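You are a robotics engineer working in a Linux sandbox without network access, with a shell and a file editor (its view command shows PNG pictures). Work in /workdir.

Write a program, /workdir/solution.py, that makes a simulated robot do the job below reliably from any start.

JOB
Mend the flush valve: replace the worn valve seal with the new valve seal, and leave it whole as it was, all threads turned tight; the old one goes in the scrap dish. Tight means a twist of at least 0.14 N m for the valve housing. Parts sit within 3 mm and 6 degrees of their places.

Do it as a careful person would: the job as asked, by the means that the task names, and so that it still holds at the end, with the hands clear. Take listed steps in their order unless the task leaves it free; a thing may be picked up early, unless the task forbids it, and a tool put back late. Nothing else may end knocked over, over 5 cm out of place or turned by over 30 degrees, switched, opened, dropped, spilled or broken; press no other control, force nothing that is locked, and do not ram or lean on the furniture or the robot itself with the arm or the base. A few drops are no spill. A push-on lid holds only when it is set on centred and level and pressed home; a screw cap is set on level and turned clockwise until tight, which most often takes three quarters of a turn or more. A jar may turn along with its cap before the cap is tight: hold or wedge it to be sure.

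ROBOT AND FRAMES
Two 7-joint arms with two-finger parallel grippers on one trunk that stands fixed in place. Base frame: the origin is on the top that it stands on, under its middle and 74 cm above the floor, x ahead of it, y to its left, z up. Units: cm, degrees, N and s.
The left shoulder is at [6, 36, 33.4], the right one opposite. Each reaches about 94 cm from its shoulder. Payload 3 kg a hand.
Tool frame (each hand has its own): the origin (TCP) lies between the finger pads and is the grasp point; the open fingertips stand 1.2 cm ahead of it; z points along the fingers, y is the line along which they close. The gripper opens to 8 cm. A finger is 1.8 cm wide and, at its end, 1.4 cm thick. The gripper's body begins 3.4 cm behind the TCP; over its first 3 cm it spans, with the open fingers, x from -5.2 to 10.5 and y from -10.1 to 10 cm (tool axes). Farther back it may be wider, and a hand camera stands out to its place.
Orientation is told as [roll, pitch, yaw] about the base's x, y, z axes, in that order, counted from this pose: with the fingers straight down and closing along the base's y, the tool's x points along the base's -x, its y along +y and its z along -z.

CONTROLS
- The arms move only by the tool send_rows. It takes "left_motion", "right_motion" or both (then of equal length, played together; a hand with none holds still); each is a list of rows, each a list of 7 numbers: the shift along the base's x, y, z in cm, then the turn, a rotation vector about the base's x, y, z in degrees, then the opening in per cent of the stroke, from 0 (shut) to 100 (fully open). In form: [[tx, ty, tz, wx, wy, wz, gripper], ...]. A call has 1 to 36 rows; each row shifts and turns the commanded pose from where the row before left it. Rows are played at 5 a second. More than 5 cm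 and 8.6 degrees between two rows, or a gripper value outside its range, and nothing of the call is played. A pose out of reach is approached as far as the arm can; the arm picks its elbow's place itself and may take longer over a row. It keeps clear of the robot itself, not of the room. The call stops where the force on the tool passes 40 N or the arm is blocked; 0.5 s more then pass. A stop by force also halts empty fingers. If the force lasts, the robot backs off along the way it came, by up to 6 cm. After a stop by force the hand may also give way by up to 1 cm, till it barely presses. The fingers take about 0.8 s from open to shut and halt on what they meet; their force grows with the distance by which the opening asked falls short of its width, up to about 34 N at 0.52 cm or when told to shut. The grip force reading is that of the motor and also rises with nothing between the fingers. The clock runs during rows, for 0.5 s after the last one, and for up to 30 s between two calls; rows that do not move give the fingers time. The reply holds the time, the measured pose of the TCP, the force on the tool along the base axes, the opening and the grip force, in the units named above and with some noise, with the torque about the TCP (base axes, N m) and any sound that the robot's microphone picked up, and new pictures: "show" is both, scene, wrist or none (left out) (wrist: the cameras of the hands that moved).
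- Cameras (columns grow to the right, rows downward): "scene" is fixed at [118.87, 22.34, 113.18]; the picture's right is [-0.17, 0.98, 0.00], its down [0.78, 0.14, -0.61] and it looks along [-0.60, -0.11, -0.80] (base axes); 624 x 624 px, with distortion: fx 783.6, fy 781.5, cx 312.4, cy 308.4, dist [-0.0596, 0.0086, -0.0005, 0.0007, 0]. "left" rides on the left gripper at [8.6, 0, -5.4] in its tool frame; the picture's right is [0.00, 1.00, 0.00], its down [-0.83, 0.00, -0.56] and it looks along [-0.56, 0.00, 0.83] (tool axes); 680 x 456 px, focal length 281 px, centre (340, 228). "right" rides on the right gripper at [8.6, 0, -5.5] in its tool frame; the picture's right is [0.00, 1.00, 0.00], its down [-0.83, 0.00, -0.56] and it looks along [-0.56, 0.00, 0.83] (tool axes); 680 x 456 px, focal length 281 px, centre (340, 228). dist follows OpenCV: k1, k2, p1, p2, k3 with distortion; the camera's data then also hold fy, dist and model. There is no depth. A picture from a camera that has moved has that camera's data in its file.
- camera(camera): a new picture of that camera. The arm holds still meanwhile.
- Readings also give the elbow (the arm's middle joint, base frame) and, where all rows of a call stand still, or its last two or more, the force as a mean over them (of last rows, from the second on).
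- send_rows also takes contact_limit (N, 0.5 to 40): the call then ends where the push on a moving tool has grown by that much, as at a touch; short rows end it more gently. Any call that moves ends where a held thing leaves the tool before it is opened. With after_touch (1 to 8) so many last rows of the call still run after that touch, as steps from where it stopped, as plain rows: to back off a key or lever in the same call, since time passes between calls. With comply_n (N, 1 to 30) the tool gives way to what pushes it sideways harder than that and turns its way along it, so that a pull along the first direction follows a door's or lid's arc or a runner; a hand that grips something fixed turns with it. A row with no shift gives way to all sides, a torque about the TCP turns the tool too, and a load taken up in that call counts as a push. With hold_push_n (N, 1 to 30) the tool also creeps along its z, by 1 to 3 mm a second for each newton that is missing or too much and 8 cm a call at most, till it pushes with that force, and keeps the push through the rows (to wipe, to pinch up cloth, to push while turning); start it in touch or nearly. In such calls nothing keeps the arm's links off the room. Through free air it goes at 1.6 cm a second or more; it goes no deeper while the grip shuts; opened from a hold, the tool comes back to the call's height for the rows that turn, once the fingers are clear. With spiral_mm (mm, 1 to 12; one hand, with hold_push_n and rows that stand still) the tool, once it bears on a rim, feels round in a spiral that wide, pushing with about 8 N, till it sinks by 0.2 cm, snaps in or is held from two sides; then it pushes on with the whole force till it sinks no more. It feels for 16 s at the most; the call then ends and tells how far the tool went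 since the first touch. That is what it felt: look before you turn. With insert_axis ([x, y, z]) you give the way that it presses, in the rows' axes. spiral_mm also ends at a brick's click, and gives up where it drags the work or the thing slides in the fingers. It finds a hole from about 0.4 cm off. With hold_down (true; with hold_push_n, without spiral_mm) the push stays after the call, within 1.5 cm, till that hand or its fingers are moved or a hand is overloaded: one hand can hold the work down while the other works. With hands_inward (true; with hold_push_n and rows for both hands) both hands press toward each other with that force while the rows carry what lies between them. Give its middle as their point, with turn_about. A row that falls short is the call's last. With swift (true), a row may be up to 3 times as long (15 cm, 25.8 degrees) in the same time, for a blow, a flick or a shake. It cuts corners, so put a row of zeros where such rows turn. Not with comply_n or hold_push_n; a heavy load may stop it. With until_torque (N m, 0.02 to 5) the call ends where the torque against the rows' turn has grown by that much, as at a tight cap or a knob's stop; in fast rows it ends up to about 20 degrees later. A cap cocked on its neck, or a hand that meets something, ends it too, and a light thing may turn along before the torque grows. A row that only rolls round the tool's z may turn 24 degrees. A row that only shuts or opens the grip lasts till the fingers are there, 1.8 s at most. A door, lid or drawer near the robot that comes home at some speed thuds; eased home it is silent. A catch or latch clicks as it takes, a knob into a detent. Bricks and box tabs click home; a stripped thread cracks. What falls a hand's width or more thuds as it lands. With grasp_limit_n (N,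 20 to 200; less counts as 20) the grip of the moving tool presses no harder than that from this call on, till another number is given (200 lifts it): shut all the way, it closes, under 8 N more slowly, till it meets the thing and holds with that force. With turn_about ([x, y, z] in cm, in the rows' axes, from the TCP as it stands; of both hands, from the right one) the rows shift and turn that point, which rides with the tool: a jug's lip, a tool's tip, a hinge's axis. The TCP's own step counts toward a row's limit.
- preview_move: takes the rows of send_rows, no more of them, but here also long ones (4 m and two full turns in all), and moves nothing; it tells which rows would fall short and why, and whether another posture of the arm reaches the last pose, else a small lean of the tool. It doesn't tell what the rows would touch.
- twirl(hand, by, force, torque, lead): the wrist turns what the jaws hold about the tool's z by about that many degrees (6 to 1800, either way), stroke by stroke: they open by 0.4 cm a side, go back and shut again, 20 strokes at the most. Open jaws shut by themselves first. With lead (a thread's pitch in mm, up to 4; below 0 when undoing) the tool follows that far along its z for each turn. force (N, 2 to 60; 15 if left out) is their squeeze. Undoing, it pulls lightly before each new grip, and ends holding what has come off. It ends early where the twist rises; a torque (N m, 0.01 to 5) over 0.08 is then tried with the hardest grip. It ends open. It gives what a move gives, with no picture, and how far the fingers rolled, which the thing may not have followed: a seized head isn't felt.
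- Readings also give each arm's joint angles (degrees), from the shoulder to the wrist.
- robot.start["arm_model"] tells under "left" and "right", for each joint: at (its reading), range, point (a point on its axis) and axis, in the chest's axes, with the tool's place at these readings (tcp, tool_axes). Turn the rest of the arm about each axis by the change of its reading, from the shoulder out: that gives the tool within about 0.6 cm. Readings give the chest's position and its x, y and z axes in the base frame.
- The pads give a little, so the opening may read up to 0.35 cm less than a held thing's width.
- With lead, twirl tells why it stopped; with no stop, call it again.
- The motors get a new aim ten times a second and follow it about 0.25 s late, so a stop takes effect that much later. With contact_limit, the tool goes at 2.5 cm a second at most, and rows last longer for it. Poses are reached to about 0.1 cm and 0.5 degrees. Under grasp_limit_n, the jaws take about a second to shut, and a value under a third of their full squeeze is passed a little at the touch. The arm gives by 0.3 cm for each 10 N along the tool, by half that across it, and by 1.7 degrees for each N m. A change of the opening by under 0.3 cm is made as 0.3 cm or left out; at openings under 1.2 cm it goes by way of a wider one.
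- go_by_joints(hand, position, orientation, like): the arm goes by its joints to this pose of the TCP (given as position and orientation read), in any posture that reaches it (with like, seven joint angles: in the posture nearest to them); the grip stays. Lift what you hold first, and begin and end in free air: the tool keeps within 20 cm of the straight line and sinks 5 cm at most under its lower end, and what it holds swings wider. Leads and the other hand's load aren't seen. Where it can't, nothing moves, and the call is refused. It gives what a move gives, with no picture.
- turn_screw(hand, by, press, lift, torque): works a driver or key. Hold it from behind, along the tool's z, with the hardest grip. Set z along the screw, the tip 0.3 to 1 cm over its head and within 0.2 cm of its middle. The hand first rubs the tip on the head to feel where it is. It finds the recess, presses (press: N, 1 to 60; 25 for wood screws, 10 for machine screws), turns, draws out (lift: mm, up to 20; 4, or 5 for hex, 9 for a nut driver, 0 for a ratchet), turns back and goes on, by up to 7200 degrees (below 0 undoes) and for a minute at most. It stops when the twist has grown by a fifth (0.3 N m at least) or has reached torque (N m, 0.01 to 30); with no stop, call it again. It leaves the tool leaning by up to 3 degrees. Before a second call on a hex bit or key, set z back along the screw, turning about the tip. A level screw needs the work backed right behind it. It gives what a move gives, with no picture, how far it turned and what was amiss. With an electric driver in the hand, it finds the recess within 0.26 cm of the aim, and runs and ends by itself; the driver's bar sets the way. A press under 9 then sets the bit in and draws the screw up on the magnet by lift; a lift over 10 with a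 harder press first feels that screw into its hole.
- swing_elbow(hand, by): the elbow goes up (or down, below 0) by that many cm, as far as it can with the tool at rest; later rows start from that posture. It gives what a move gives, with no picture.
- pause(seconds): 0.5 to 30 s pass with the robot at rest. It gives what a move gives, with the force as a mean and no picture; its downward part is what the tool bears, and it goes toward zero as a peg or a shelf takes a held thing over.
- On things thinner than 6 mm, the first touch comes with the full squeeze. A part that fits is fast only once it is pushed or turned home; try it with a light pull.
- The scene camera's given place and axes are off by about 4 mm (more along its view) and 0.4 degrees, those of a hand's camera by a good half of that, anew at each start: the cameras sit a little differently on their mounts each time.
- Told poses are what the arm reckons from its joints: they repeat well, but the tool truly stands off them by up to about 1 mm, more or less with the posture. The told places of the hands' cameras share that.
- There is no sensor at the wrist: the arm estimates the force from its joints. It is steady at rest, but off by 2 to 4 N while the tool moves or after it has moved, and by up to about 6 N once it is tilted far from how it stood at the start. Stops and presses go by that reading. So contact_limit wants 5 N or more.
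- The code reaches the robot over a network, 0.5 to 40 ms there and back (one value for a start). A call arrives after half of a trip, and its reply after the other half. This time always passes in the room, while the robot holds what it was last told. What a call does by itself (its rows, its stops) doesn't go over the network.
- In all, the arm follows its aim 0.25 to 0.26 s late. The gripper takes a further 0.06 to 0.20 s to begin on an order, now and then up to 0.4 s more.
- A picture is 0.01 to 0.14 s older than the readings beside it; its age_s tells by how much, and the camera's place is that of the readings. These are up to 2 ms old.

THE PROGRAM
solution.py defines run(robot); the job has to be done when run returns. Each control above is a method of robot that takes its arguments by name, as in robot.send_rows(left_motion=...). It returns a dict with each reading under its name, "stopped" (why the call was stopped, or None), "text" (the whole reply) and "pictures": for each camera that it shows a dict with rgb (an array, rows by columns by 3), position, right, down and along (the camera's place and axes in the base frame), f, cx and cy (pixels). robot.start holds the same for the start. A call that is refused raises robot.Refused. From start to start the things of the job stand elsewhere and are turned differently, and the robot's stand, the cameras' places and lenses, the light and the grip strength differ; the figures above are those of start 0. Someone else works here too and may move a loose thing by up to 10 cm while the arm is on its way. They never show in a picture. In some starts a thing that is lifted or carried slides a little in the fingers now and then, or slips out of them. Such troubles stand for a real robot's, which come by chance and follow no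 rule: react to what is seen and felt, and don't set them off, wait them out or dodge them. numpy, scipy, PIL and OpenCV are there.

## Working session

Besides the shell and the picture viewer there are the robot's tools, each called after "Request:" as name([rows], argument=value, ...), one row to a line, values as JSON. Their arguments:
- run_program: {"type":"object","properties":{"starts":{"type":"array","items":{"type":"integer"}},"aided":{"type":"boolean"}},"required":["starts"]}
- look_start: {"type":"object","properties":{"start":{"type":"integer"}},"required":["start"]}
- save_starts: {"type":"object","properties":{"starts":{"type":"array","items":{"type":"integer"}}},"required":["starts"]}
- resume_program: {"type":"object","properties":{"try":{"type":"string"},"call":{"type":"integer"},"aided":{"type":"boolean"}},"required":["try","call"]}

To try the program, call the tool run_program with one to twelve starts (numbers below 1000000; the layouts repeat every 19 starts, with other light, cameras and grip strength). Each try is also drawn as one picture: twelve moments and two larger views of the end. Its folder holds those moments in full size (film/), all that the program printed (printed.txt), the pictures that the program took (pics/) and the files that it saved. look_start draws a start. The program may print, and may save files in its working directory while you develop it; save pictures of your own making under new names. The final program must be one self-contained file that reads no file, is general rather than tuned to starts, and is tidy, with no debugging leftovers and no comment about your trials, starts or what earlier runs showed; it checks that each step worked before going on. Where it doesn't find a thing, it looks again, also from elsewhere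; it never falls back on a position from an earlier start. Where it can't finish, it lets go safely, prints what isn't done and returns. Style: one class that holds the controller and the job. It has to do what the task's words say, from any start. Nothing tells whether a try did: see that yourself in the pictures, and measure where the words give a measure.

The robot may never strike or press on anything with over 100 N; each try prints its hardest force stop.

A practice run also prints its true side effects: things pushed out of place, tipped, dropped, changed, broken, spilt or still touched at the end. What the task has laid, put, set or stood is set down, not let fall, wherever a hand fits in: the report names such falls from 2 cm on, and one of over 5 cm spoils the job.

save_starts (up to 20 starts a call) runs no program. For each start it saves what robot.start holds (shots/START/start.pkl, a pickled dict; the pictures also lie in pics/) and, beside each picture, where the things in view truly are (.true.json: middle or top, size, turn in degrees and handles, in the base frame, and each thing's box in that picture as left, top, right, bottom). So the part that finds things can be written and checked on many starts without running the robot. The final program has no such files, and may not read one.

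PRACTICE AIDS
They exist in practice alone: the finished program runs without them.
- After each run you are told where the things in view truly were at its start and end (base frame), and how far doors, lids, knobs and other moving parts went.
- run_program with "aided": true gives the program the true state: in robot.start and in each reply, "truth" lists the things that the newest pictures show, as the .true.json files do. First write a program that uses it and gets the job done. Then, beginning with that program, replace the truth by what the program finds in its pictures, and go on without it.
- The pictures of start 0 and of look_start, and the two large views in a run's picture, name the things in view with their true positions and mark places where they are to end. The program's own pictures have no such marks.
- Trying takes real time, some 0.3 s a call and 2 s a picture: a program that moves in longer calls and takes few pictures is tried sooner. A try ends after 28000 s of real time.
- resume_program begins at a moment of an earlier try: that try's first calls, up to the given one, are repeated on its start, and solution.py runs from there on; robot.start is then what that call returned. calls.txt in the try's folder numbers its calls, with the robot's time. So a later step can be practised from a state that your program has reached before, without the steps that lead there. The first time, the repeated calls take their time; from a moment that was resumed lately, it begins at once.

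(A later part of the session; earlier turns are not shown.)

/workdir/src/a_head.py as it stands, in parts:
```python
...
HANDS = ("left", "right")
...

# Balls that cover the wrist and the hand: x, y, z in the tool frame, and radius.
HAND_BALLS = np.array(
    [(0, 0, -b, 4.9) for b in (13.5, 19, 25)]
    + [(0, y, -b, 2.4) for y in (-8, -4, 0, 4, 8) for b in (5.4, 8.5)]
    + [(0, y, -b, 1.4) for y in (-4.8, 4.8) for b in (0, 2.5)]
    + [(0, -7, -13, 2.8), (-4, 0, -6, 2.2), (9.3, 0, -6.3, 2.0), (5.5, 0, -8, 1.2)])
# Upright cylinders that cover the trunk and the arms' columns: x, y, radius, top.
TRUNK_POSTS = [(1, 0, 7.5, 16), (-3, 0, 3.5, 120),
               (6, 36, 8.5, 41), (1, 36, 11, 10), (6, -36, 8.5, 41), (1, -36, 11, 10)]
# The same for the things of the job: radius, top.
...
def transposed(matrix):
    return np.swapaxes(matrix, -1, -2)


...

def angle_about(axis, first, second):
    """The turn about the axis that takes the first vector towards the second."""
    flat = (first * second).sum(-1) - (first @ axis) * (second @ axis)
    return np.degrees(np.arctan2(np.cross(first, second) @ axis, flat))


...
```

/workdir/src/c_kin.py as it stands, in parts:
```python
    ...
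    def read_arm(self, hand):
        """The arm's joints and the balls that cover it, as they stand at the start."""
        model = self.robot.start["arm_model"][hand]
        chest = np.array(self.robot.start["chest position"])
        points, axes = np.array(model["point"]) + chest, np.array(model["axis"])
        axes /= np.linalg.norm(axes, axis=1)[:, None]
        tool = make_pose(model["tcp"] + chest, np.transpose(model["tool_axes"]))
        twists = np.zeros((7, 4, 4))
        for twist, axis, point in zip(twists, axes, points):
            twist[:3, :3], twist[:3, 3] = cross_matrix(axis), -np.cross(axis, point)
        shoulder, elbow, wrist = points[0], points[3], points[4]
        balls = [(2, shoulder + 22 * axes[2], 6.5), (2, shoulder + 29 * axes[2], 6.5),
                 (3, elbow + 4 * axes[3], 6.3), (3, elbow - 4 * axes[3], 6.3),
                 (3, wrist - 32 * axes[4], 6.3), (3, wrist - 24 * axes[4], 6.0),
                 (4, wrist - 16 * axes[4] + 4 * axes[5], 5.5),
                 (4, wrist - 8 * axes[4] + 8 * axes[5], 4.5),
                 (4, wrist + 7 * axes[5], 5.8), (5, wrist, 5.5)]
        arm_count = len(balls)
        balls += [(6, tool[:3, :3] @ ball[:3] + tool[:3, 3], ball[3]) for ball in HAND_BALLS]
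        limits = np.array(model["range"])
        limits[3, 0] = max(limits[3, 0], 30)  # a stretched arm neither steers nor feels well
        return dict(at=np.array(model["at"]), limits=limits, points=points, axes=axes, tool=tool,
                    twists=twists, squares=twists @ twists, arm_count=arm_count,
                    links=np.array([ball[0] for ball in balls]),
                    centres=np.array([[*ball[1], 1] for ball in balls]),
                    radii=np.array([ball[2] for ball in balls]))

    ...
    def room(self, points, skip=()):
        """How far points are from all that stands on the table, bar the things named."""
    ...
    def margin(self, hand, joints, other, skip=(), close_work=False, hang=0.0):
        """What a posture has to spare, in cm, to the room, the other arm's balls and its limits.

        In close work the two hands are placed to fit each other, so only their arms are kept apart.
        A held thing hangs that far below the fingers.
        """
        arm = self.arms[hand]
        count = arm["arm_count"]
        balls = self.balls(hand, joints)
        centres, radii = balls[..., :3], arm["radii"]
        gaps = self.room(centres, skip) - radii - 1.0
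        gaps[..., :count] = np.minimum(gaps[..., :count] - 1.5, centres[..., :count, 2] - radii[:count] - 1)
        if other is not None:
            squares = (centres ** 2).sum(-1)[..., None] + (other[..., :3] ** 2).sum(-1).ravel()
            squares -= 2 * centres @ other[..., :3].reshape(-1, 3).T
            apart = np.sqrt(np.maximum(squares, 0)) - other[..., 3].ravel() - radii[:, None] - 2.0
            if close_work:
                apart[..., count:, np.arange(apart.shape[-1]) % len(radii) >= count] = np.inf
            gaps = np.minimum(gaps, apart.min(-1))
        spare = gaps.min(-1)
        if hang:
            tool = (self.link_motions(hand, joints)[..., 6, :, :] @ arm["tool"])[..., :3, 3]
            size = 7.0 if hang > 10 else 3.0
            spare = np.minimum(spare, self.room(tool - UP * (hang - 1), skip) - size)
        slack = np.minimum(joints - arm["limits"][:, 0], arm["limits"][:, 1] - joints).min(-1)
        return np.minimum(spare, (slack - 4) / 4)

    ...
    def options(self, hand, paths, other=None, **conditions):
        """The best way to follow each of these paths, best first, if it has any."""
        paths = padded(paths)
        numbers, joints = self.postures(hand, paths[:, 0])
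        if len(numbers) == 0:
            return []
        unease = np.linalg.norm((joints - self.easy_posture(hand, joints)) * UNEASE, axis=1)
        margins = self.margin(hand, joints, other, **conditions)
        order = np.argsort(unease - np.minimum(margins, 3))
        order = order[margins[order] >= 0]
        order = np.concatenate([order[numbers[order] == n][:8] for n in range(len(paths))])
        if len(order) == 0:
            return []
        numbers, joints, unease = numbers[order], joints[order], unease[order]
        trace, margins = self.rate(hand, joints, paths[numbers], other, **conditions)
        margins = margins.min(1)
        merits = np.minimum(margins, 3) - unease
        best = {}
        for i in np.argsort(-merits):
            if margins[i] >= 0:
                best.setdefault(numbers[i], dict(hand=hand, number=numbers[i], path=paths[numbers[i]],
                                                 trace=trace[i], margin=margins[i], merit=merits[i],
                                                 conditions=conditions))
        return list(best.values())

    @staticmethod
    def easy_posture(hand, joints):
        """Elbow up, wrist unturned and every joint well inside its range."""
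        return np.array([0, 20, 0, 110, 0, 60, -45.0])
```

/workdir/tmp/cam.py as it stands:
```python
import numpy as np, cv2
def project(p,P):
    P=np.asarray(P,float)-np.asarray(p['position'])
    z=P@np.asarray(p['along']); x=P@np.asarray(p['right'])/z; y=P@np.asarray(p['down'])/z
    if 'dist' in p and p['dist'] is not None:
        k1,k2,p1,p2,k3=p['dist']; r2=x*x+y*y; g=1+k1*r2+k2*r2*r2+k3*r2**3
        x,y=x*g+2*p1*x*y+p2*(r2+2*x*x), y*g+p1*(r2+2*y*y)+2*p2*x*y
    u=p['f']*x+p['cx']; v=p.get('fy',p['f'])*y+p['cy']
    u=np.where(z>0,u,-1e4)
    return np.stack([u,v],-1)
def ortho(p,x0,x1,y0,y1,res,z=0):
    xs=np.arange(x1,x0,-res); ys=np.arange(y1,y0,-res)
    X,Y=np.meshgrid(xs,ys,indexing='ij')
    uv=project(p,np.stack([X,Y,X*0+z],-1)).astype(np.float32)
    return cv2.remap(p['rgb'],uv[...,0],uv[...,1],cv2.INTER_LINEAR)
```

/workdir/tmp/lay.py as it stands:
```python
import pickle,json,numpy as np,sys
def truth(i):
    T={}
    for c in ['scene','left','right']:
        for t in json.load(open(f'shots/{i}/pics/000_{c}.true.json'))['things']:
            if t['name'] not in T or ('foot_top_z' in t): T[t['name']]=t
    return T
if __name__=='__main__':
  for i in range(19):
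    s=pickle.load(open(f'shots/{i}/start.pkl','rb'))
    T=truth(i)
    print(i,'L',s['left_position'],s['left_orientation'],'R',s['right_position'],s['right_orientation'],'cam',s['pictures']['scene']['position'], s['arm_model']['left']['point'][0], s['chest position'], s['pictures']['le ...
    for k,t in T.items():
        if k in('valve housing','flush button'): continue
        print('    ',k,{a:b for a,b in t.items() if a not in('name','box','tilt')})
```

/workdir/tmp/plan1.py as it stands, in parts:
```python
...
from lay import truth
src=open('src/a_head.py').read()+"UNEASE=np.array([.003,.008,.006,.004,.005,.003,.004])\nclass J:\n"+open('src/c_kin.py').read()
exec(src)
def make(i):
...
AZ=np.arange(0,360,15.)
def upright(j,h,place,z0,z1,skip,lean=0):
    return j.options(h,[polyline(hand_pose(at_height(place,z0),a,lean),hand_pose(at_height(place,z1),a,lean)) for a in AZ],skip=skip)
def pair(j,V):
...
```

```bash
cd /workdir; python - <<'EOF'
import pickle
s=pickle.load(open('shots/0/start.pkl','rb'))
for k,v in s['arm_model']['left'].items(): print(k,v)
s=open('src/c_kin.py').read()
s=s.replace('''        balls = [(2, shoulder + 22 * axes[2], 6.5), (2, shoulder + 29 * axes[2], 6.5),
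                 (3, elbow + 4 * axes[3], 6.3), (3, elbow - 4 * axes[3], 6.3),
                 (3, wrist - 32 * axes[4], 6.3), (3, wrist - 24 * axes[4], 6.0),
                 (4, wrist - 16 * axes[4] + 4 * axes[5], 5.5),
                 (4, wrist - 8 * axes[4] + 8 * axes[5], 4.5),
''','''        upper = axes[2] * np.sign(axes[2] @ (elbow - shoulder))
        fore = axes[4] * np.sign(axes[4] @ (wrist - elbow))
        balls = [(2, shoulder + 22 * upper, 6.5), (2, shoulder + 29 * upper, 6.5),
                 (3, elbow + 4 * axes[3], 6.3), (3, elbow - 4 * axes[3], 6.3),
                 (3, wrist - 32 * fore, 6.3), (3, wrist - 24 * fore, 6.0),
                 (4, wrist - 16 * fore + 4 * axes[5], 5.5), (4, wrist - 8 * fore + 8 * axes[5], 4.5),
''')
s=s.replace('''        unease = np.linalg.norm((joints - self.easy_posture(hand, joints)) * UNEASE, axis=1)
''','''        unease = np.linalg.norm((joints - self.arms[hand]["limits"].mean(1)) * UNEASE, axis=1)
''')
s=s[:s.index("    @staticmethod\n    def easy_posture")]
open('src/c_kin.py','w').write(s)
EOF
python tmp/plan1.py 2>&1 | sed 's/np.float64//g'
```

```text
at [-13.13, -17.96, 0.97, 136.06, 0.34, 61.86, -12.31]
range [[-164.0, 164.0], [-99.0, 99.0], [-164.0, 164.0], [6.0, 174.0], [-164.0, 164.0], [-33.0, 179.0], [-209.0, 119.0]]
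point [[6.0, 36.0, 0.0], [6.0, 36.0, 0.0], [-3.49, 33.79, 30.06], [4.18, 35.43, 32.61], [41.08, 43.47, 21.8], [41.08, 43.47, 21.8], [49.68, 45.36, 11.11]]
axis [[0.0, 0.0, -1.0], [-0.2272, 0.9739, 0.0], [0.3003, 0.0701, -0.9513], [-0.2115, 0.9774, 0.0052], [-0.8617, -0.189, 0.471], [-0.2142, 0.9768, 0.0], [-0.0007, -0.0002, 1.0]]
slides [False, False, False, False, False, False, False]
tcp [49.69, 45.36, 1.11]
tool_axes [[-1.0, -0.0011, -0.0007], [-0.0011, 1.0, 0.0002], [0.0007, 0.0002, -1.0]]
== 0 {'valve': [41.4, 8.8], 'seal': [14.2, -9.2], 'dish': [53.3, 24.7]}
    valve 0 [('left', 24, (5.1)), ('right', 24, (3.6))]    seal 0 [('left', 8, (2.1)), ('right', 0, -1)]    seal 30 [('left', 8, (2.1)), ('right', 7, (1.5))]    dish 45 [('left', 15, (3.0)), ('right', 2, (2.6))]
    H left A 0  | D 1 195:1.1/1.8
    H right A 7 75:2.7/4.5 150:2.4/4.5 120:2.5/4.4 135:2.4/4.4 105:2.3/4.2 | D 5 60:1.6/3.0 75:1.9/2.9 150:0.8/1.8 120:1.0/1.7 90:0.5/0.9
    t 0.8
== 1 {'valve': [34.0, -1.1], 'seal': [20.2, -15.6], 'dish': [59.7, 22.8]}
    valve 0 [('left', 24, (5.0)), ('right', 24, (5.1))]    seal 0 [('left', 24, (2.5)), ('right', 0, -1)]    seal 30 [('left', 19, (2.4)), ('right', 11, (3.4))]    dish 45 [('left', 18, (3.3)), ('right', 7, (2.7))]
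    H left A 0  | D 0 
    H right A 6 150:3.2/4.9 120:2.8/4.7 135:2.7/4.6 165:2.5/4.5 105:1.6/3.6 | D 4 135:1.9/3.1 150:1.6/2.9 165:1.9/2.8 120:0.5/1.7
    t 0.6
== 2 {'valve': [9.1, 18.9], 'seal': [22.7, 36.3], 'dish': [19.9, -15.8]}
    valve 0 [('left', 0, -1), ('right', 9, (2.0))]    seal 0 [('left', 0, -1), ('right', 0, -1)]    seal 30 [('left', 2, (0.1)), ('right', 4, (1.3))]    dish 45 [('left', 14, (2.0)), ('right', 11, (3.6))]
    H left A 0  | D 0 
    H right A 0  | D 0 
    t 0.2
== 3 {'valve': [43.0, 8.7], 'seal': [17.7, -12.9], 'dish': [58.3, 24.4]}
    valve 0 [('left', 24, (5.0)), ('right', 24, (3.4))]    seal 0 [('left', 23, (2.7)), ('right', 0, -1)]    seal 30 [('left', 17, (2.7)), ('right', 10, (3.1))]    dish 45 [('left', 16, (3.3)), ('right', 2, (2.6))]
    H left A 0  | D 0 
    H right A 6 120:2.8/4.7 150:2.4/4.4 105:2.3/4.2 75:2.3/4.1 90:1.6/3.7 | D 4 150:2.4/3.4 75:0.5/1.1 60:0.6/0.9 90:0.5/0.4
    t 0.7
== 4 {'valve': [40.2, -4.9], 'seal': [16.6, -14.4], 'dish': [65.1, 27.0]}
    valve 0 [('left', 24, (4.2)), ('right', 24, (5.1))]    seal 0 [('left', 23, (2.6)), ('right', 0, -1)]    seal 30 [('left', 15, (2.4)), ('right', 9, (2.7))]    dish 45 [('left', 22, (2.9)), ('right', 7, (2.2))]
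    H left A 0  | D 1 210:0.5/0.4
    H right A 6 135:3.1/4.9 150:2.7/4.6 165:2.5/4.5 120:2.5/4.5 90:1.9/3.8 | D 6 135:2.8/4.2 150:2.7/4.2 120:2.5/4.0 165:2.5/3.7 90:1.9/3.3
    t 0.6
== 5 {'valve': [6.8, 16.5], 'seal': [19.9, 40.4], 'dish': [17.9, -19.9]}
    valve 0 [('left', 0, -1), ('right', 3, (0.5))]    seal 0 [('left', 0, -1), ('right', 0, -1)]    seal 30 [('left', 0, -1), ('right', 0, -1)]    dish 45 [('left', 6, (1.8)), ('right', 7, (3.0))]
    H left A 0  | D 0 
    H right A 0  | D 0 
    t 0.2
== 6 {'valve': [42.7, -4.4], 'seal': [16.9, -14.5], 'dish': [65.3, 27.8]}
    valve 0 [('left', 24, (4.0)), ('right', 24, (4.8))]    seal 0 [('left', 23, (2.6)), ('right', 0, -1)]    seal 30 [('left', 14, (2.5)), ('right', 9, (2.8))]    dish 45 [('left', 22, (2.0)), ('right', 5, (2.0))]
    H left A 0  | D 0 
    H right A 5 135:3.1/4.9 150:2.5/4.5 75:1.6/3.6 90:0.8/2.8 60:0.4/2.2 | D 5 135:2.9/4.3 150:2.1/3.2 75:1.6/2.3 90:0.8/2.1 60:0.4/1.1
    t 0.5
== 7 {'valve': [49.1, -17.4], 'seal': [44.1, -32.6], 'dish': [39.8, 26.0]}
    valve 0 [('left', 24, (3.4)), ('right', 24, (5.0))]    seal 0 [('left', 22, (0.0)), ('right', 24, (2.9))]    seal 30 [('left', 3, (1.6)), ('right', 20, (3.5))]    dish 45 [('left', 13, (3.4)), ('right', 5, (2.6))]
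    H left A 4 240:1.8/3.9 255:1.4/3.4 270:0.4/2.5 225:0.3/2.3 | D 4 240:1.8/2.4 255:1.4/1.9 270:0.4/1.4 225:0.3/1.0
    H right A 2 135:1.8/3.2 120:1.4/2.8 | D 2 120:1.4/2.5 135:1.6/2.1
    t 0.6
== 8 {'valve': [53.0, 8.9], 'seal': [23.6, -14.9], 'dish': [62.5, 26.8]}
    valve 0 [('left', 24, (4.1)), ('right', 24, (3.4))]    seal 0 [('left', 24, (2.4)), ('right', 0, -1)]    seal 30 [('left', 24, (2.4)), ('right', 15, (3.8))]    dish 45 [('left', 17, (3.4)), ('right', 0, -1)]
    H left A 0  | D 0 
    H right A 6 120:3.0/4.8 135:2.5/4.5 105:2.4/4.4 60:2.3/4.1 90:1.6/3.7 | D 5 60:2.3/3.0 135:1.4/2.4 75:1.6/1.8 105:0.3/1.1 120:0.1/1.0
    t 0.5
== 9 {'valve': [35.6, 3.6], 'seal': [11.2, -18.6], 'dish': [51.7, 19.3]}
    valve 0 [('left', 24, (5.0)), ('right', 24, (4.7))]    seal 0 [('left', 8, (2.1)), ('right', 0, -1)]    seal 30 [('left', 7, (1.6)), ('right', 3, (0.5))]    dish 45 [('left', 23, (3.5)), ('right', 8, (2.9))]
    H left A 1 195:0.2/2.1 | D 1 195:0.2/-0.4
    H right A 6 150:3.0/4.9 165:2.4/4.4 120:2.3/4.2 105:1.6/3.7 90:1.6/3.5 | D 3 75:1.2/1.5 105:0.8/0.8 90:0.8/0.7
    t 0.9
== 10 {'valve': [40.9, 5.9], 'seal': [13.7, -9.4], 'dish': [56.1, 25.9]}
    valve 0 [('left', 24, (5.1)), ('right', 24, (4.0))]    seal 0 [('left', 6, (1.6)), ('right', 0, -1)]    seal 30 [('left', 9, (2.4)), ('right', 7, (2.2))]    dish 45 [('left', 12, (2.5)), ('right', 4, (2.9))]
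    H left A 0  | D 0 
    H right A 7 120:2.8/4.7 135:2.6/4.5 150:2.4/4.4 90:2.1/4.0 105:1.7/3.9 | D 7 150:2.4/4.1 135:1.9/2.8 60:1.4/2.8 105:1.7/2.3 75:1.8/2.2
    t 0.7
== 11 {'valve': [52.6, -14.5], 'seal': [45.1, -35.7], 'dish': [43.6, 16.0]}
    valve 0 [('left', 24, (3.3)), ('right', 24, (4.5))]    seal 0 [('left', 0, -1), ('right', 24, (3.3))]    seal 30 [('left', 3, (1.7)), ('right', 23, (3.7))]    dish 45 [('left', 17, (3.4)), ('right', 10, (3.0))]
    H left A 1 240:0.4/2.5 | D 1 240:0.4/1.4
    H right A 3 135:2.4/3.8 120:2.2/3.4 105:1.4/2.6 | D 3 120:2.2/2.8 135:2.0/2.6 105:1.4/1.9
    t 0.5
== 12 {'valve': [38.9, 10.3], 'seal': [18.7, -14.6], 'dish': [60.2, 26.5]}
    valve 0 [('left', 24, (4.2)), ('right', 24, (3.6))]    seal 0 [('left', 24, (2.6)), ('right', 0, -1)]    seal 30 [('left', 21, (2.5)), ('right', 12, (3.3))]    dish 45 [('left', 21, (3.1)), ('right', 2, (2.2))]
    H left A 0  | D 0 
    H right A 6 135:2.4/4.4 150:2.4/4.4 120:2.1/4.1 90:1.7/3.8 105:1.7/3.8 | D 3 90:0.5/0.5 105:0.3/0.2 75:0.4/0.2
    t 0.8
== 13 {'valve': [44.1, 1.4], 'seal': [11.4, -17.5], 'dish': [54.5, 16.8]}
    valve 0 [('left', 24, (4.5)), ('right', 24, (4.2))]    seal 0 [('left', 12, (2.8)), ('right', 0, -1)]    seal 30 [('left', 3, (1.4)), ('right', 3, (0.4))]    dish 45 [('left', 21, (3.4)), ('right', 5, (2.6))]
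    H left A 0  | D 0 
    H right A 6 135:2.9/4.8 120:2.6/4.6 150:2.4/4.4 75:1.7/3.6 90:1.6/3.5 | D 7 135:2.8/4.1 150:2.3/3.1 75:1.7/3.0 120:2.0/2.9 60:1.7/2.8
    t 0.6
== 14 {'valve': [48.3, -7.7], 'seal': [53.0, -37.9], 'dish': [20.4, 3.2]}
    valve 0 [('left', 24, (3.6)), ('right', 24, (4.3))]    seal 0 [('left', 0, -1), ('right', 22, (2.6))]    seal 30 [('left', 0, -1), ('right', 20, (3.2))]    dish 45 [('left', 9, (3.3)), ('right', 10, (2.6))]
    H left A 7 255:2.4/4.4 300:2.5/4.2 270:2.2/4.2 285:1.8/3.7 225:1.7/3.7 | D 7 255:2.4/3.8 300:2.5/3.6 270:2.2/3.2 285:1.8/3.0 225:1.7/2.5
    H right A 4 135:2.3/4.4 120:0.6/2.8 315:0.9/2.0 285:1.5/1.9 | D 3 135:2.1/3.1 315:0.9/2.2 120:0.6/1.4
    t 0.7
== 15 {'valve': [21.4, 17.5], 'seal': [20.4, 42.4], 'dish': [18.2, -19.7]}
    valve 0 [('left', 0, -1), ('right', 24, (3.6))]    seal 0 [('left', 0, -1), ('right', 0, -1)]    seal 30 [('left', 0, -1), ('right', 0, -1)]    dish 45 [('left', 11, (2.1)), ('right', 9, (3.3))]
    H left A 0  | D 0 
    H right A 0  | D 1 105:0.5/0.1
    t 0.2
== 16 {'valve': [49.8, -15.3], 'seal': [39.6, -35.1], 'dish': [46.8, 24.8]}
    valve 0 [('left', 24, (3.4)), ('right', 24, (4.8))]    seal 0 [('left', 0, -1), ('right', 23, (2.5))]    seal 30 [('left', 4, (1.6)), ('right', 23, (3.9))]    dish 45 [('left', 23, (3.5)), ('right', 9, (2.6))]
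    H left A 2 225:0.3/2.3 255:0.3/2.3 | D 2 255:0.3/1.1 225:0.3/0.7
    H right A 4 120:2.9/4.2 135:2.5/3.8 105:1.5/2.8 90:0.1/1.5 | D 4 120:2.2/3.3 135:2.4/3.1 105:1.5/2.0 90:0.1/1.6
    t 0.5
== 17 {'valve': [53.2, 8.0], 'seal': [25.0, -13.0], 'dish': [62.8, 29.4]}
    valve 0 [('left', 24, (4.0)), ('right', 24, (3.5))]    seal 0 [('left', 24, (2.6)), ('right', 3, (0.1))]    seal 30 [('left', 24, (2.5)), ('right', 17, (4.0))]    dish 45 [('left', 19, (3.2)), ('right', 0, -1)]
    H left A 0  | D 0 
    H right A 6 135:2.5/4.6 105:2.8/4.5 120:2.7/4.4 90:2.0/4.0 60:2.1/3.9 | D 6 135:1.7/2.6 60:1.8/2.5 105:0.9/1.7 75:1.4/1.7 120:0.0/1.2
    t 0.6
== 18 {'valve': [27.8, 3.9], 'seal': [14.5, -10.7], 'dish': [54.7, 27.0]}
    valve 0 [('left', 24, (2.9)), ('right', 24, (5.1))]    seal 0 [('left', 11, (2.7)), ('right', 0, -1)]    seal 30 [('left', 7, (2.1)), ('right', 6, (2.0))]    dish 45 [('left', 19, (2.9)), ('right', 9, (2.5))]
    H left A 0  | D 0 
    H right A 6 150:2.9/4.7 165:2.9/4.6 135:2.6/4.3 180:2.5/4.3 120:2.5/4.2 | D 0 
    t 0.6
```

```bash
cd /workdir; python - <<'EOF'
s=open('src/c_kin.py').read()
a=s.index("        balls = [(2, shoulder + 22"); b=s.index("        arm_count")
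s=s[:a]+'''        inwards = axes[5] * (1 if hand == "right" else -1)
        balls = [(0, shoulder + 7 * axes[1], 6.0), (0, shoulder - 7 * axes[1], 6.0),
                 (2, shoulder + 13 * upper, 7.0), (2, shoulder + 24 * upper, 6.5),
                 (3, elbow + 5.3 * axes[3], 6.0), (3, elbow - 5.3 * axes[3], 6.0),
                 (3, wrist - 32 * fore, 6.3), (3, wrist - 24 * fore, 6.0),
                 (4, wrist - 16 * fore + 4 * inwards, 5.5), (4, wrist - 8 * fore + 8 * inwards, 4.5),
                 (4, wrist + 7 * inwards, 5.8), (5, wrist, 5.5)]
'''+s[b:]
open('src/c_kin.py','w').write(s)
EOF
cat > tmp/plan3.py <<'EOF'
exec(open('tmp/plan1.py').read().split("if __name__")[0])
from cam import project
ims=[]
for i in (0,14,5,9):
    j=make(i); s=j.robot.start; p=s['pictures']['scene']; im=cv2.resize(p['rgb'][:,:,::-1],None,fx=1.4,fy=1.4)
    for h in HANDS:
        for k,b in enumerate(j.balls(h,np.array(s[h+'_joint angles']))):
            uv=project(p,b[:3])*1.4; r=b[3]*p['f']/((b[:3]-p['position'])@p['along'])*1.4
            cv2.circle(im,tuple(uv.astype(int).tolist()),int(r),(0,0,255) if k<12 else (0,200,0),1)
    ims.append(im)
cv2.imwrite('tmp/m.png',np.vstack([np.hstack(ims[:2]),np.hstack(ims[2:])]))
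EOF
python tmp/plan3.py
```

```text
(no output)
```

View /workdir/tmp/m.png

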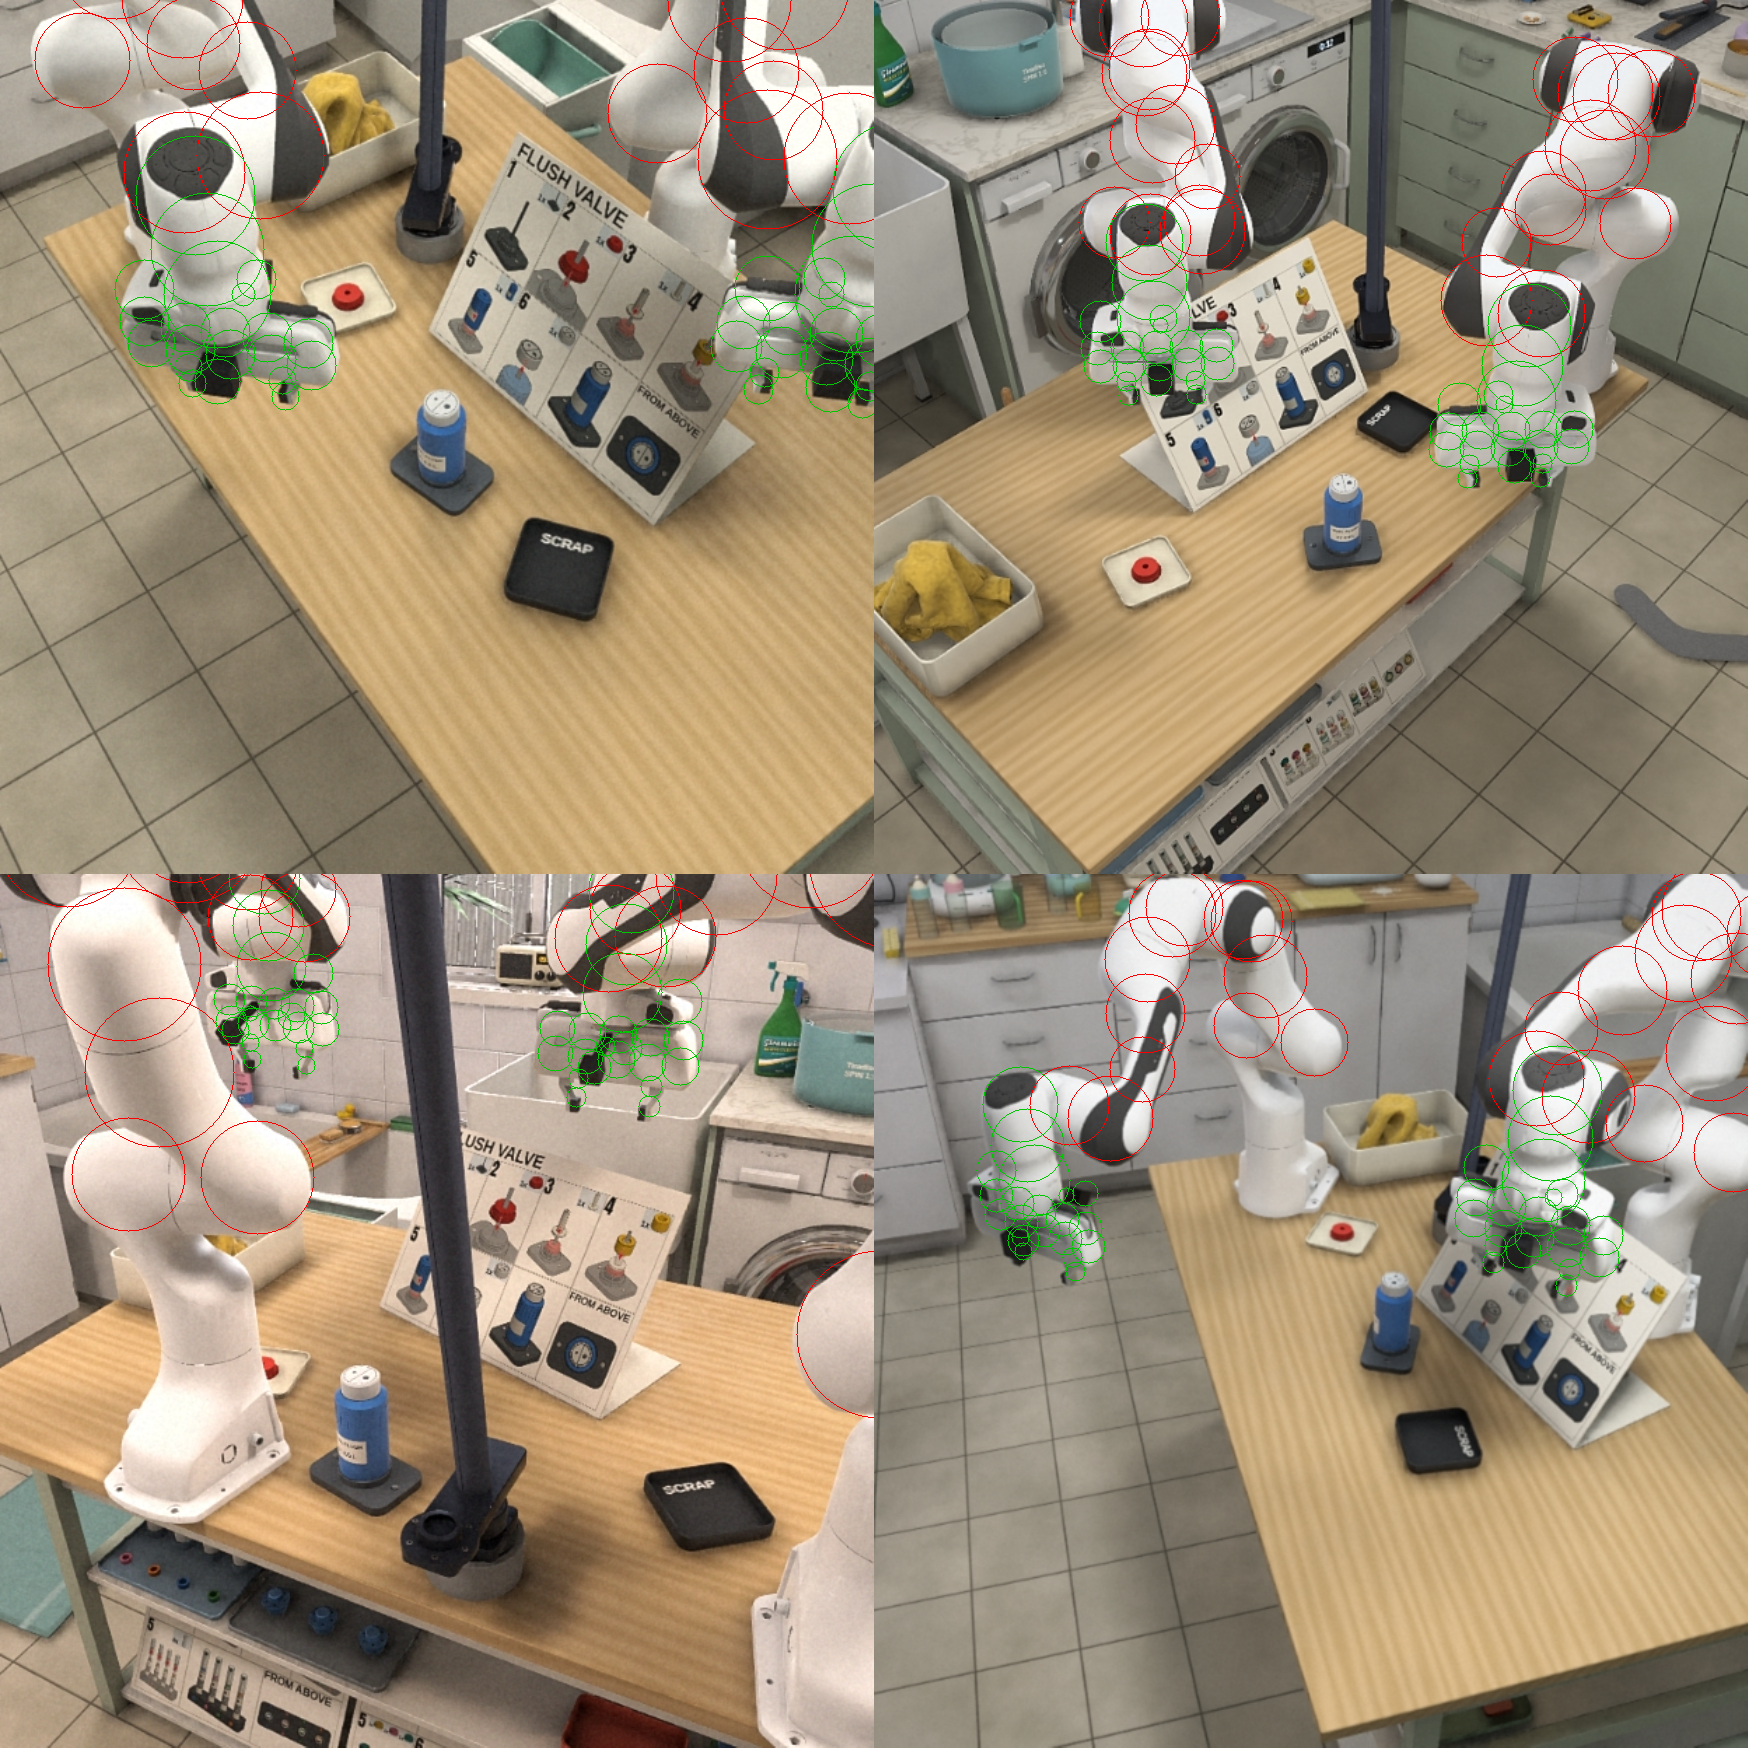

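```bash
cd /workdir; python - <<'EOF'
s=open('src/a_head.py').read()
s=s.replace('''TRUNK_POSTS = [(1, 0, 7.5, 16), (-3, 0, 3.5, 120),
               (6, 36, 8.5, 41), (1, 36, 11, 10), (6, -36, 8.5, 41), (1, -36, 11, 10)]''','''TRUNK_POSTS = [(1, 0, 7.5, 16), (-3, 0, 3.0, 120),
               (6, 36, 7, 36), (1, 36, 11, 8), (6, -36, 7, 36), (1, -36, 11, 8)]''')
s=s.replace("# Balls that cover the wrist and the hand:","# Balls that cover the right wrist and hand (the left is their mirror image):\n#")
open('src/a_head.py','w').write(s)
s=open('src/c_kin.py').read()
s=s.replace('''        inwards = axes[5] * (1 if hand == "right" else -1)
''','''        mirror = 1 if hand == "right" else -1
        inwards = mirror * axes[5]
''')
s=s.replace('''        balls += [(6, tool[:3, :3] @ ball[:3] + tool[:3, 3], ball[3]) for ball in HAND_BALLS]''','''        balls += [(6, (tool @ [x, mirror * y, z, 1])[:3], radius) for x, y, z, radius in HAND_BALLS]''')
a=s.index("        gaps = self.room(centres, skip)"); b=s.index("        spare = gaps.min(-1)")
s=s[:a]+'''        gaps = self.room(centres, skip) - radii - 1.0
        gaps[..., :count] = np.minimum(gaps[..., :count] - 1.5, centres[..., :count, 2] - radii[:count] - 1)
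        gaps[..., :3] = np.inf  # these sit on the arm's own column
        gaps[..., 9:] = np.minimum(gaps[..., 9:], ball_gaps(balls[..., 9:, :], balls[..., :4, :]).min(-1) - 1.5)
        if other is not None:
            apart = ball_gaps(balls, other.reshape(-1, 4)) - 2.0
            if close_work:
                apart[..., count:, np.arange(apart.shape[-1]) % len(radii) >= count] = np.inf
            gaps = np.minimum(gaps, apart.min(-1))
'''+s[b:]
open('src/c_kin.py','w').write(s)
s=open('src/a_head.py').read()
s=s.replace('''def angle_about(axis''','''def ball_gaps(first, second):
    """The gap between each ball of one set and each of another; a ball is x, y, z and radius."""
    a, b = first[..., :3], second[..., :3]
    squares = (a ** 2).sum(-1)[..., :, None] + (b ** 2).sum(-1)[..., None, :] - 2 * a @ transposed(b)
    return np.sqrt(np.maximum(squares, 0)) - first[..., :, None, 3] - second[..., None, :, 3]


def angle_about(axis''')
open('src/a_head.py','w').write(s)
EOF
cat > tmp/plan4.py <<'EOF'
exec(open('tmp/plan1.py').read().split("if __name__")[0])
for i in (2,5,15,9,13,0,10):
    j=make(i)
    print('==',i,{k:v[:2].tolist() for k,v in j.places.items()})
    for n,z0,z1,leans in [('valve',24,11,(0,20,40)),('seal',17,1.8,(-15,0,20,40))]:
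        for lean in leans:
            print('   ',n,lean,[(h,len(o),[(int(AZ[x['number']]),round(x['margin'],1)) for x in o[:3]]) for h in HANDS for o in [upright(j,h,j.places[n],z0,z1,(n,),lean)]])
for i in (2,5,15,18):
    j=make(i); home=j.places['valve']
    print('==',i)
    t=time.time()
    for x in range(14,60,6):
        row=''
        for y in range(-30,40,6):
            V=np.array([x,y,0.])
            if j.room(V[None],('valve',))[0]<9: row+='   .  '; continue
            r=pair(j,V)
            a=max([m for h in HANDS for _,m,_ in r[h][0]],default=-1); d=max([m for h in HANDS for _,m,_ in r[h][1]],default=-1)
            row+=' %5.1f'%min(a,d)
        print('%3d'%x,row)
    print(time.time()-t)
EOF
python tmp/plan4.py | sed 's/np.float64//g'
```

```text
== 2 {'valve': [9.1, 18.9], 'seal': [22.7, 36.3], 'dish': [19.9, -15.8]}
    valve 0 [('left', 0, []), ('right', 13, [(285, (2.9)), (300, (2.8)), (315, (2.6))])]
    valve 20 [('left', 0, []), ('right', 6, [(165, (1.7)), (135, (1.6)), (120, (1.4))])]
    valve 40 [('left', 3, [(105, (0.2)), (90, (0.1)), (120, (0.1))]), ('right', 7, [(165, (2.9)), (90, (1.8)), (150, (1.6))])]
    seal -15 [('left', 0, []), ('right', 6, [(315, (3.0)), (330, (3.3)), (345, (2.7))])]
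    seal 0 [('left', 0, []), ('right', 5, [(30, (0.4)), (45, (0.3)), (60, (0.2))])]
    seal 20 [('left', 0, []), ('right', 6, [(150, (1.2)), (120, (1.0)), (165, (0.5))])]
    seal 40 [('left', 4, [(180, (0.5)), (195, (0.3)), (225, (0.1))]), ('right', 5, [(150, (3.2)), (165, (2.7)), (180, (2.4))])]
== 5 {'valve': [6.8, 16.5], 'seal': [19.9, 40.4], 'dish': [17.9, -19.9]}
    valve 0 [('left', 0, []), ('right', 8, [(60, (1.0)), (300, (1.0)), (75, (0.8))])]
    valve 20 [('left', 0, []), ('right', 8, [(225, (1.7)), (210, (0.7)), (315, (0.9))])]
    valve 40 [('left', 0, []), ('right', 2, [(180, (1.7)), (195, (0.7))])]
    seal -15 [('left', 0, []), ('right', 0, [])]
    seal 0 [('left', 0, []), ('right', 0, [])]
    seal 20 [('left', 0, []), ('right', 0, [])]
    seal 40 [('left', 0, []), ('right', 3, [(165, (2.1)), (150, (2.1)), (135, (0.9))])]
== 15 {'valve': [21.4, 17.5], 'seal': [20.4, 42.4], 'dish': [18.2, -19.7]}
    valve 0 [('left', 0, []), ('right', 24, [(315, (4.3)), (330, (4.1)), (300, (4.4))])]
    valve 20 [('left', 5, [(150, (0.9)), (135, (0.8)), (120, (0.4))]), ('right', 24, [(270, (5.0)), (285, (3.3)), (255, (4.2))])]
    valve 40 [('left', 11, [(120, (3.1)), (135, (3.1)), (150, (2.9))]), ('right', 20, [(225, (3.5)), (165, (4.3)), (240, (4.5))])]
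    seal -15 [('left', 0, []), ('right', 0, [])]
    seal 0 [('left', 0, []), ('right', 0, [])]
    seal 20 [('left', 0, []), ('right', 0, [])]
    seal 40 [('left', 0, []), ('right', 0, [])]
== 9 {'valve': [35.6, 3.6], 'seal': [11.2, -18.6], 'dish': [51.7, 19.3]}
    valve 0 [('left', 24, [(75, (4.0)), (90, (4.1)), (60, (3.9))]), ('right', 24, [(330, (6.5)), (225, (5.0)), (315, (5.4))])]
    valve 20 [('left', 19, [(120, (8.6)), (75, (4.9)), (60, (3.6))]), ('right', 24, [(300, (4.4)), (270, (4.8)), (255, (4.4))])]
    valve 40 [('left', 20, [(90, (6.9)), (105, (7.6)), (75, (5.5))]), ('right', 23, [(240, (4.3)), (255, (3.7)), (225, (5.2))])]
    seal -15 [('left', 2, [(15, (1.1)), (0, (0.5))]), ('right', 0, [])]
    seal 0 [('left', 6, [(45, (0.2)), (60, (0.2)), (30, (0.1))]), ('right', 0, [])]
    seal 20 [('left', 3, [(195, (2.2)), (180, (0.9)), (210, (0.4))]), ('right', 0, [])]
    seal 40 [('left', 6, [(195, (3.7)), (210, (2.6)), (180, (2.2))]), ('right', 3, [(255, (0.6)), (240, (0.5)), (225, (0.3))])]
== 13 {'valve': [44.1, 1.4], 'seal': [11.4, -17.5], 'dish': [54.5, 16.8]}
    valve 0 [('left', 24, [(105, (8.9)), (120, (8.9)), (135, (8.7))]), ('right', 24, [(300, (9.0)), (315, (8.7)), (225, (9.8))])]
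    valve 20 [('left', 24, [(105, (9.6)), (90, (10.3)), (60, (9.1))]), ('right', 24, [(270, (10.0)), (300, (8.7)), (240, (10.2))])]
    valve 40 [('left', 24, [(90, (9.7)), (105, (9.4)), (120, (9.0))]), ('right', 22, [(285, (4.1)), (270, (5.8)), (255, (8.7))])]
    seal -15 [('left', 3, [(0, (1.1)), (285, (0.8)), (15, (0.1))]), ('right', 0, [])]
    seal 0 [('left', 0, []), ('right', 0, [])]
    seal 20 [('left', 4, [(180, (1.7)), (195, (0.8)), (165, (0.0))]), ('right', 0, [])]
    seal 40 [('left', 5, [(180, (3.0)), (195, (1.9)), (210, (1.5))]), ('right', 2, [(225, (0.7)), (210, (0.4))])]
== 0 {'valve': [41.4, 8.8], 'seal': [14.2, -9.2], 'dish': [53.3, 24.7]}
    valve 0 [('left', 24, [(105, (5.6)), (120, (5.6)), (90, (5.6))]), ('right', 24, [(300, (9.7)), (285, (10.3)), (315, (9.4))])]
    valve 20 [('left', 20, [(75, (7.4)), (45, (4.6)), (60, (6.7))]), ('right', 24, [(285, (7.0)), (300, (8.0)), (255, (7.3))])]
    valve 40 [('left', 24, [(135, (9.4)), (150, (9.4)), (120, (9.7))]), ('right', 22, [(315, (3.4)), (330, (3.3)), (270, (3.7))])]
    seal -15 [('left', 7, [(300, (3.0)), (315, (3.1)), (285, (2.4))]), ('right', 1, [(15, (0.1))])]
    seal 0 [('left', 0, []), ('right', 0, [])]
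    seal 20 [('left', 5, [(105, (1.3)), (90, (1.3)), (180, (0.8))]), ('right', 3, [(195, (0.7)), (90, (0.8)), (180, (0.2))])]
    seal 40 [('left', 9, [(105, (3.4)), (120, (2.9)), (165, (2.7))]), ('right', 6, [(180, (1.8)), (195, (1.3)), (120, (1.4))])]
== 10 {'valve': [40.9, 5.9], 'seal': [13.7, -9.4], 'dish': [56.1, 25.9]}
    valve 0 [('left', 24, [(90, (6.2)), (75, (6.2)), (105, (6.2))]), ('right', 24, [(255, (10.4)), (240, (9.6)), (270, (10.4))])]
    valve 20 [('left', 23, [(105, (9.4)), (45, (6.7)), (60, (7.4))]), ('right', 24, [(285, (9.9)), (255, (9.3)), (315, (10.5))])]
    valve 40 [('left', 24, [(120, (10.0)), (135, (10.0)), (105, (10.1))]), ('right', 22, [(285, (5.2)), (300, (5.2)), (270, (5.5))])]
    seal -15 [('left', 8, [(300, (2.7)), (330, (2.6)), (345, (2.6))]), ('right', 0, [])]
    seal 0 [('left', 6, [(0, (0.6)), (300, (0.7)), (285, (0.7))]), ('right', 0, [])]
    seal 20 [('left', 4, [(90, (1.3)), (105, (0.9)), (180, (0.7))]), ('right', 3, [(90, (1.3)), (195, (0.5)), (180, (0.1))])]
    seal 40 [('left', 9, [(105, (3.0)), (180, (3.0)), (120, (2.5))]), ('right', 6, [(195, (2.5)), (180, (1.8)), (210, (0.8))])]
== 2
 14    .     .     .     .     .     .     .    -1.0  -1.0   .     .     .  
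 20    .     .     .     .     .     .    -1.0  -1.0  -1.0   .     .     .  
 26    .     .     .     .     .     .     .     .     .     .     .     .  
 32    2.3   .     .     .     .     .     .     .     .     .     .     .  
 38    .     .     .     .     .     .     .     .     .     .    -1.0   .  
 44    .     .     .     .     .     .     .     .     .     .     .    -1.0
 50    .     .     .     .     .     .     .     .     .     .     .    -1.0
 56   -1.0   .     .     .     .     .     .     .     .     .    -1.0  -1.0
1.134680986404419
== 5
 14    .     .     .     .     .     .     .    -1.0  -1.0   .     .     .  
 20    .     .     .     .     .    -1.0  -1.0   0.0  -1.0  -1.0   .     .  
 26    .     .     .     .     .     .     .     .    -1.0  -1.0   .     .  
 32    3.1   .     .     .     .     .     .     .     .     .     .     .  
 38    1.9   0.2  -1.0   .     .     .     .     .     .     .     .     .  
 44    1.5   0.0   .     .     .     .     .     .     .     .     .     .  
 50    1.1  -1.0   .     .     .     .     .     .     .     .     .     .  
 56   -1.0  -1.0  -1.0   .     .     .     .     .     .     .     .     .  
3.4961137771606445
== 15
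 14    .     .     .     .     .     .     .    -1.0  -1.0   .     .     .  
 20    .     .     .     .     .    -1.0   0.4  -1.0  -1.0  -1.0   .     .  
 26    .     .     .     .     .     1.0  -1.0  -1.0   .     .     .     .  
 32    3.3   .     .     .     0.2   .     .     .     .     .     .     .  
 38    3.6   5.0   3.5   .     .     .     .     .     .     .     .     .  
 44    3.9   4.1   0.7   .     .     .     .     .     .     .     .     .  
 50    2.5   2.3  -1.0   .     .     .     .     .     .     .     .     .  
 56   -1.0   1.8  -1.0   .     .     .     .     .     .     .     .     .  
5.7983238697052
== 18
 14    .     .     .     .     .     .     .     .     .     .     .     .  
 20    .     .     .     .     .     .     .     .     .     .     .     .  
 26    1.3   3.3   .     .     .     .     .     .     .     .     .     .  
 32    3.5   3.8   4.2   4.0   2.7   3.3   0.3   .     .     .     .     .  
 38    3.6   5.0   5.4   4.7   4.2   5.4   3.7   0.7   .     .     .     .  
 44    5.9   6.2   6.4   7.3   6.4   4.7   4.3   3.9   .     .     .     .  
 50    5.4   6.8   7.0   6.8   6.3   4.7   4.4   .     .     .     .     .  
 56    5.0   5.0   7.0   5.6   5.2   4.5   4.3   .     .     .     .     .  
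21.893804788589478
```

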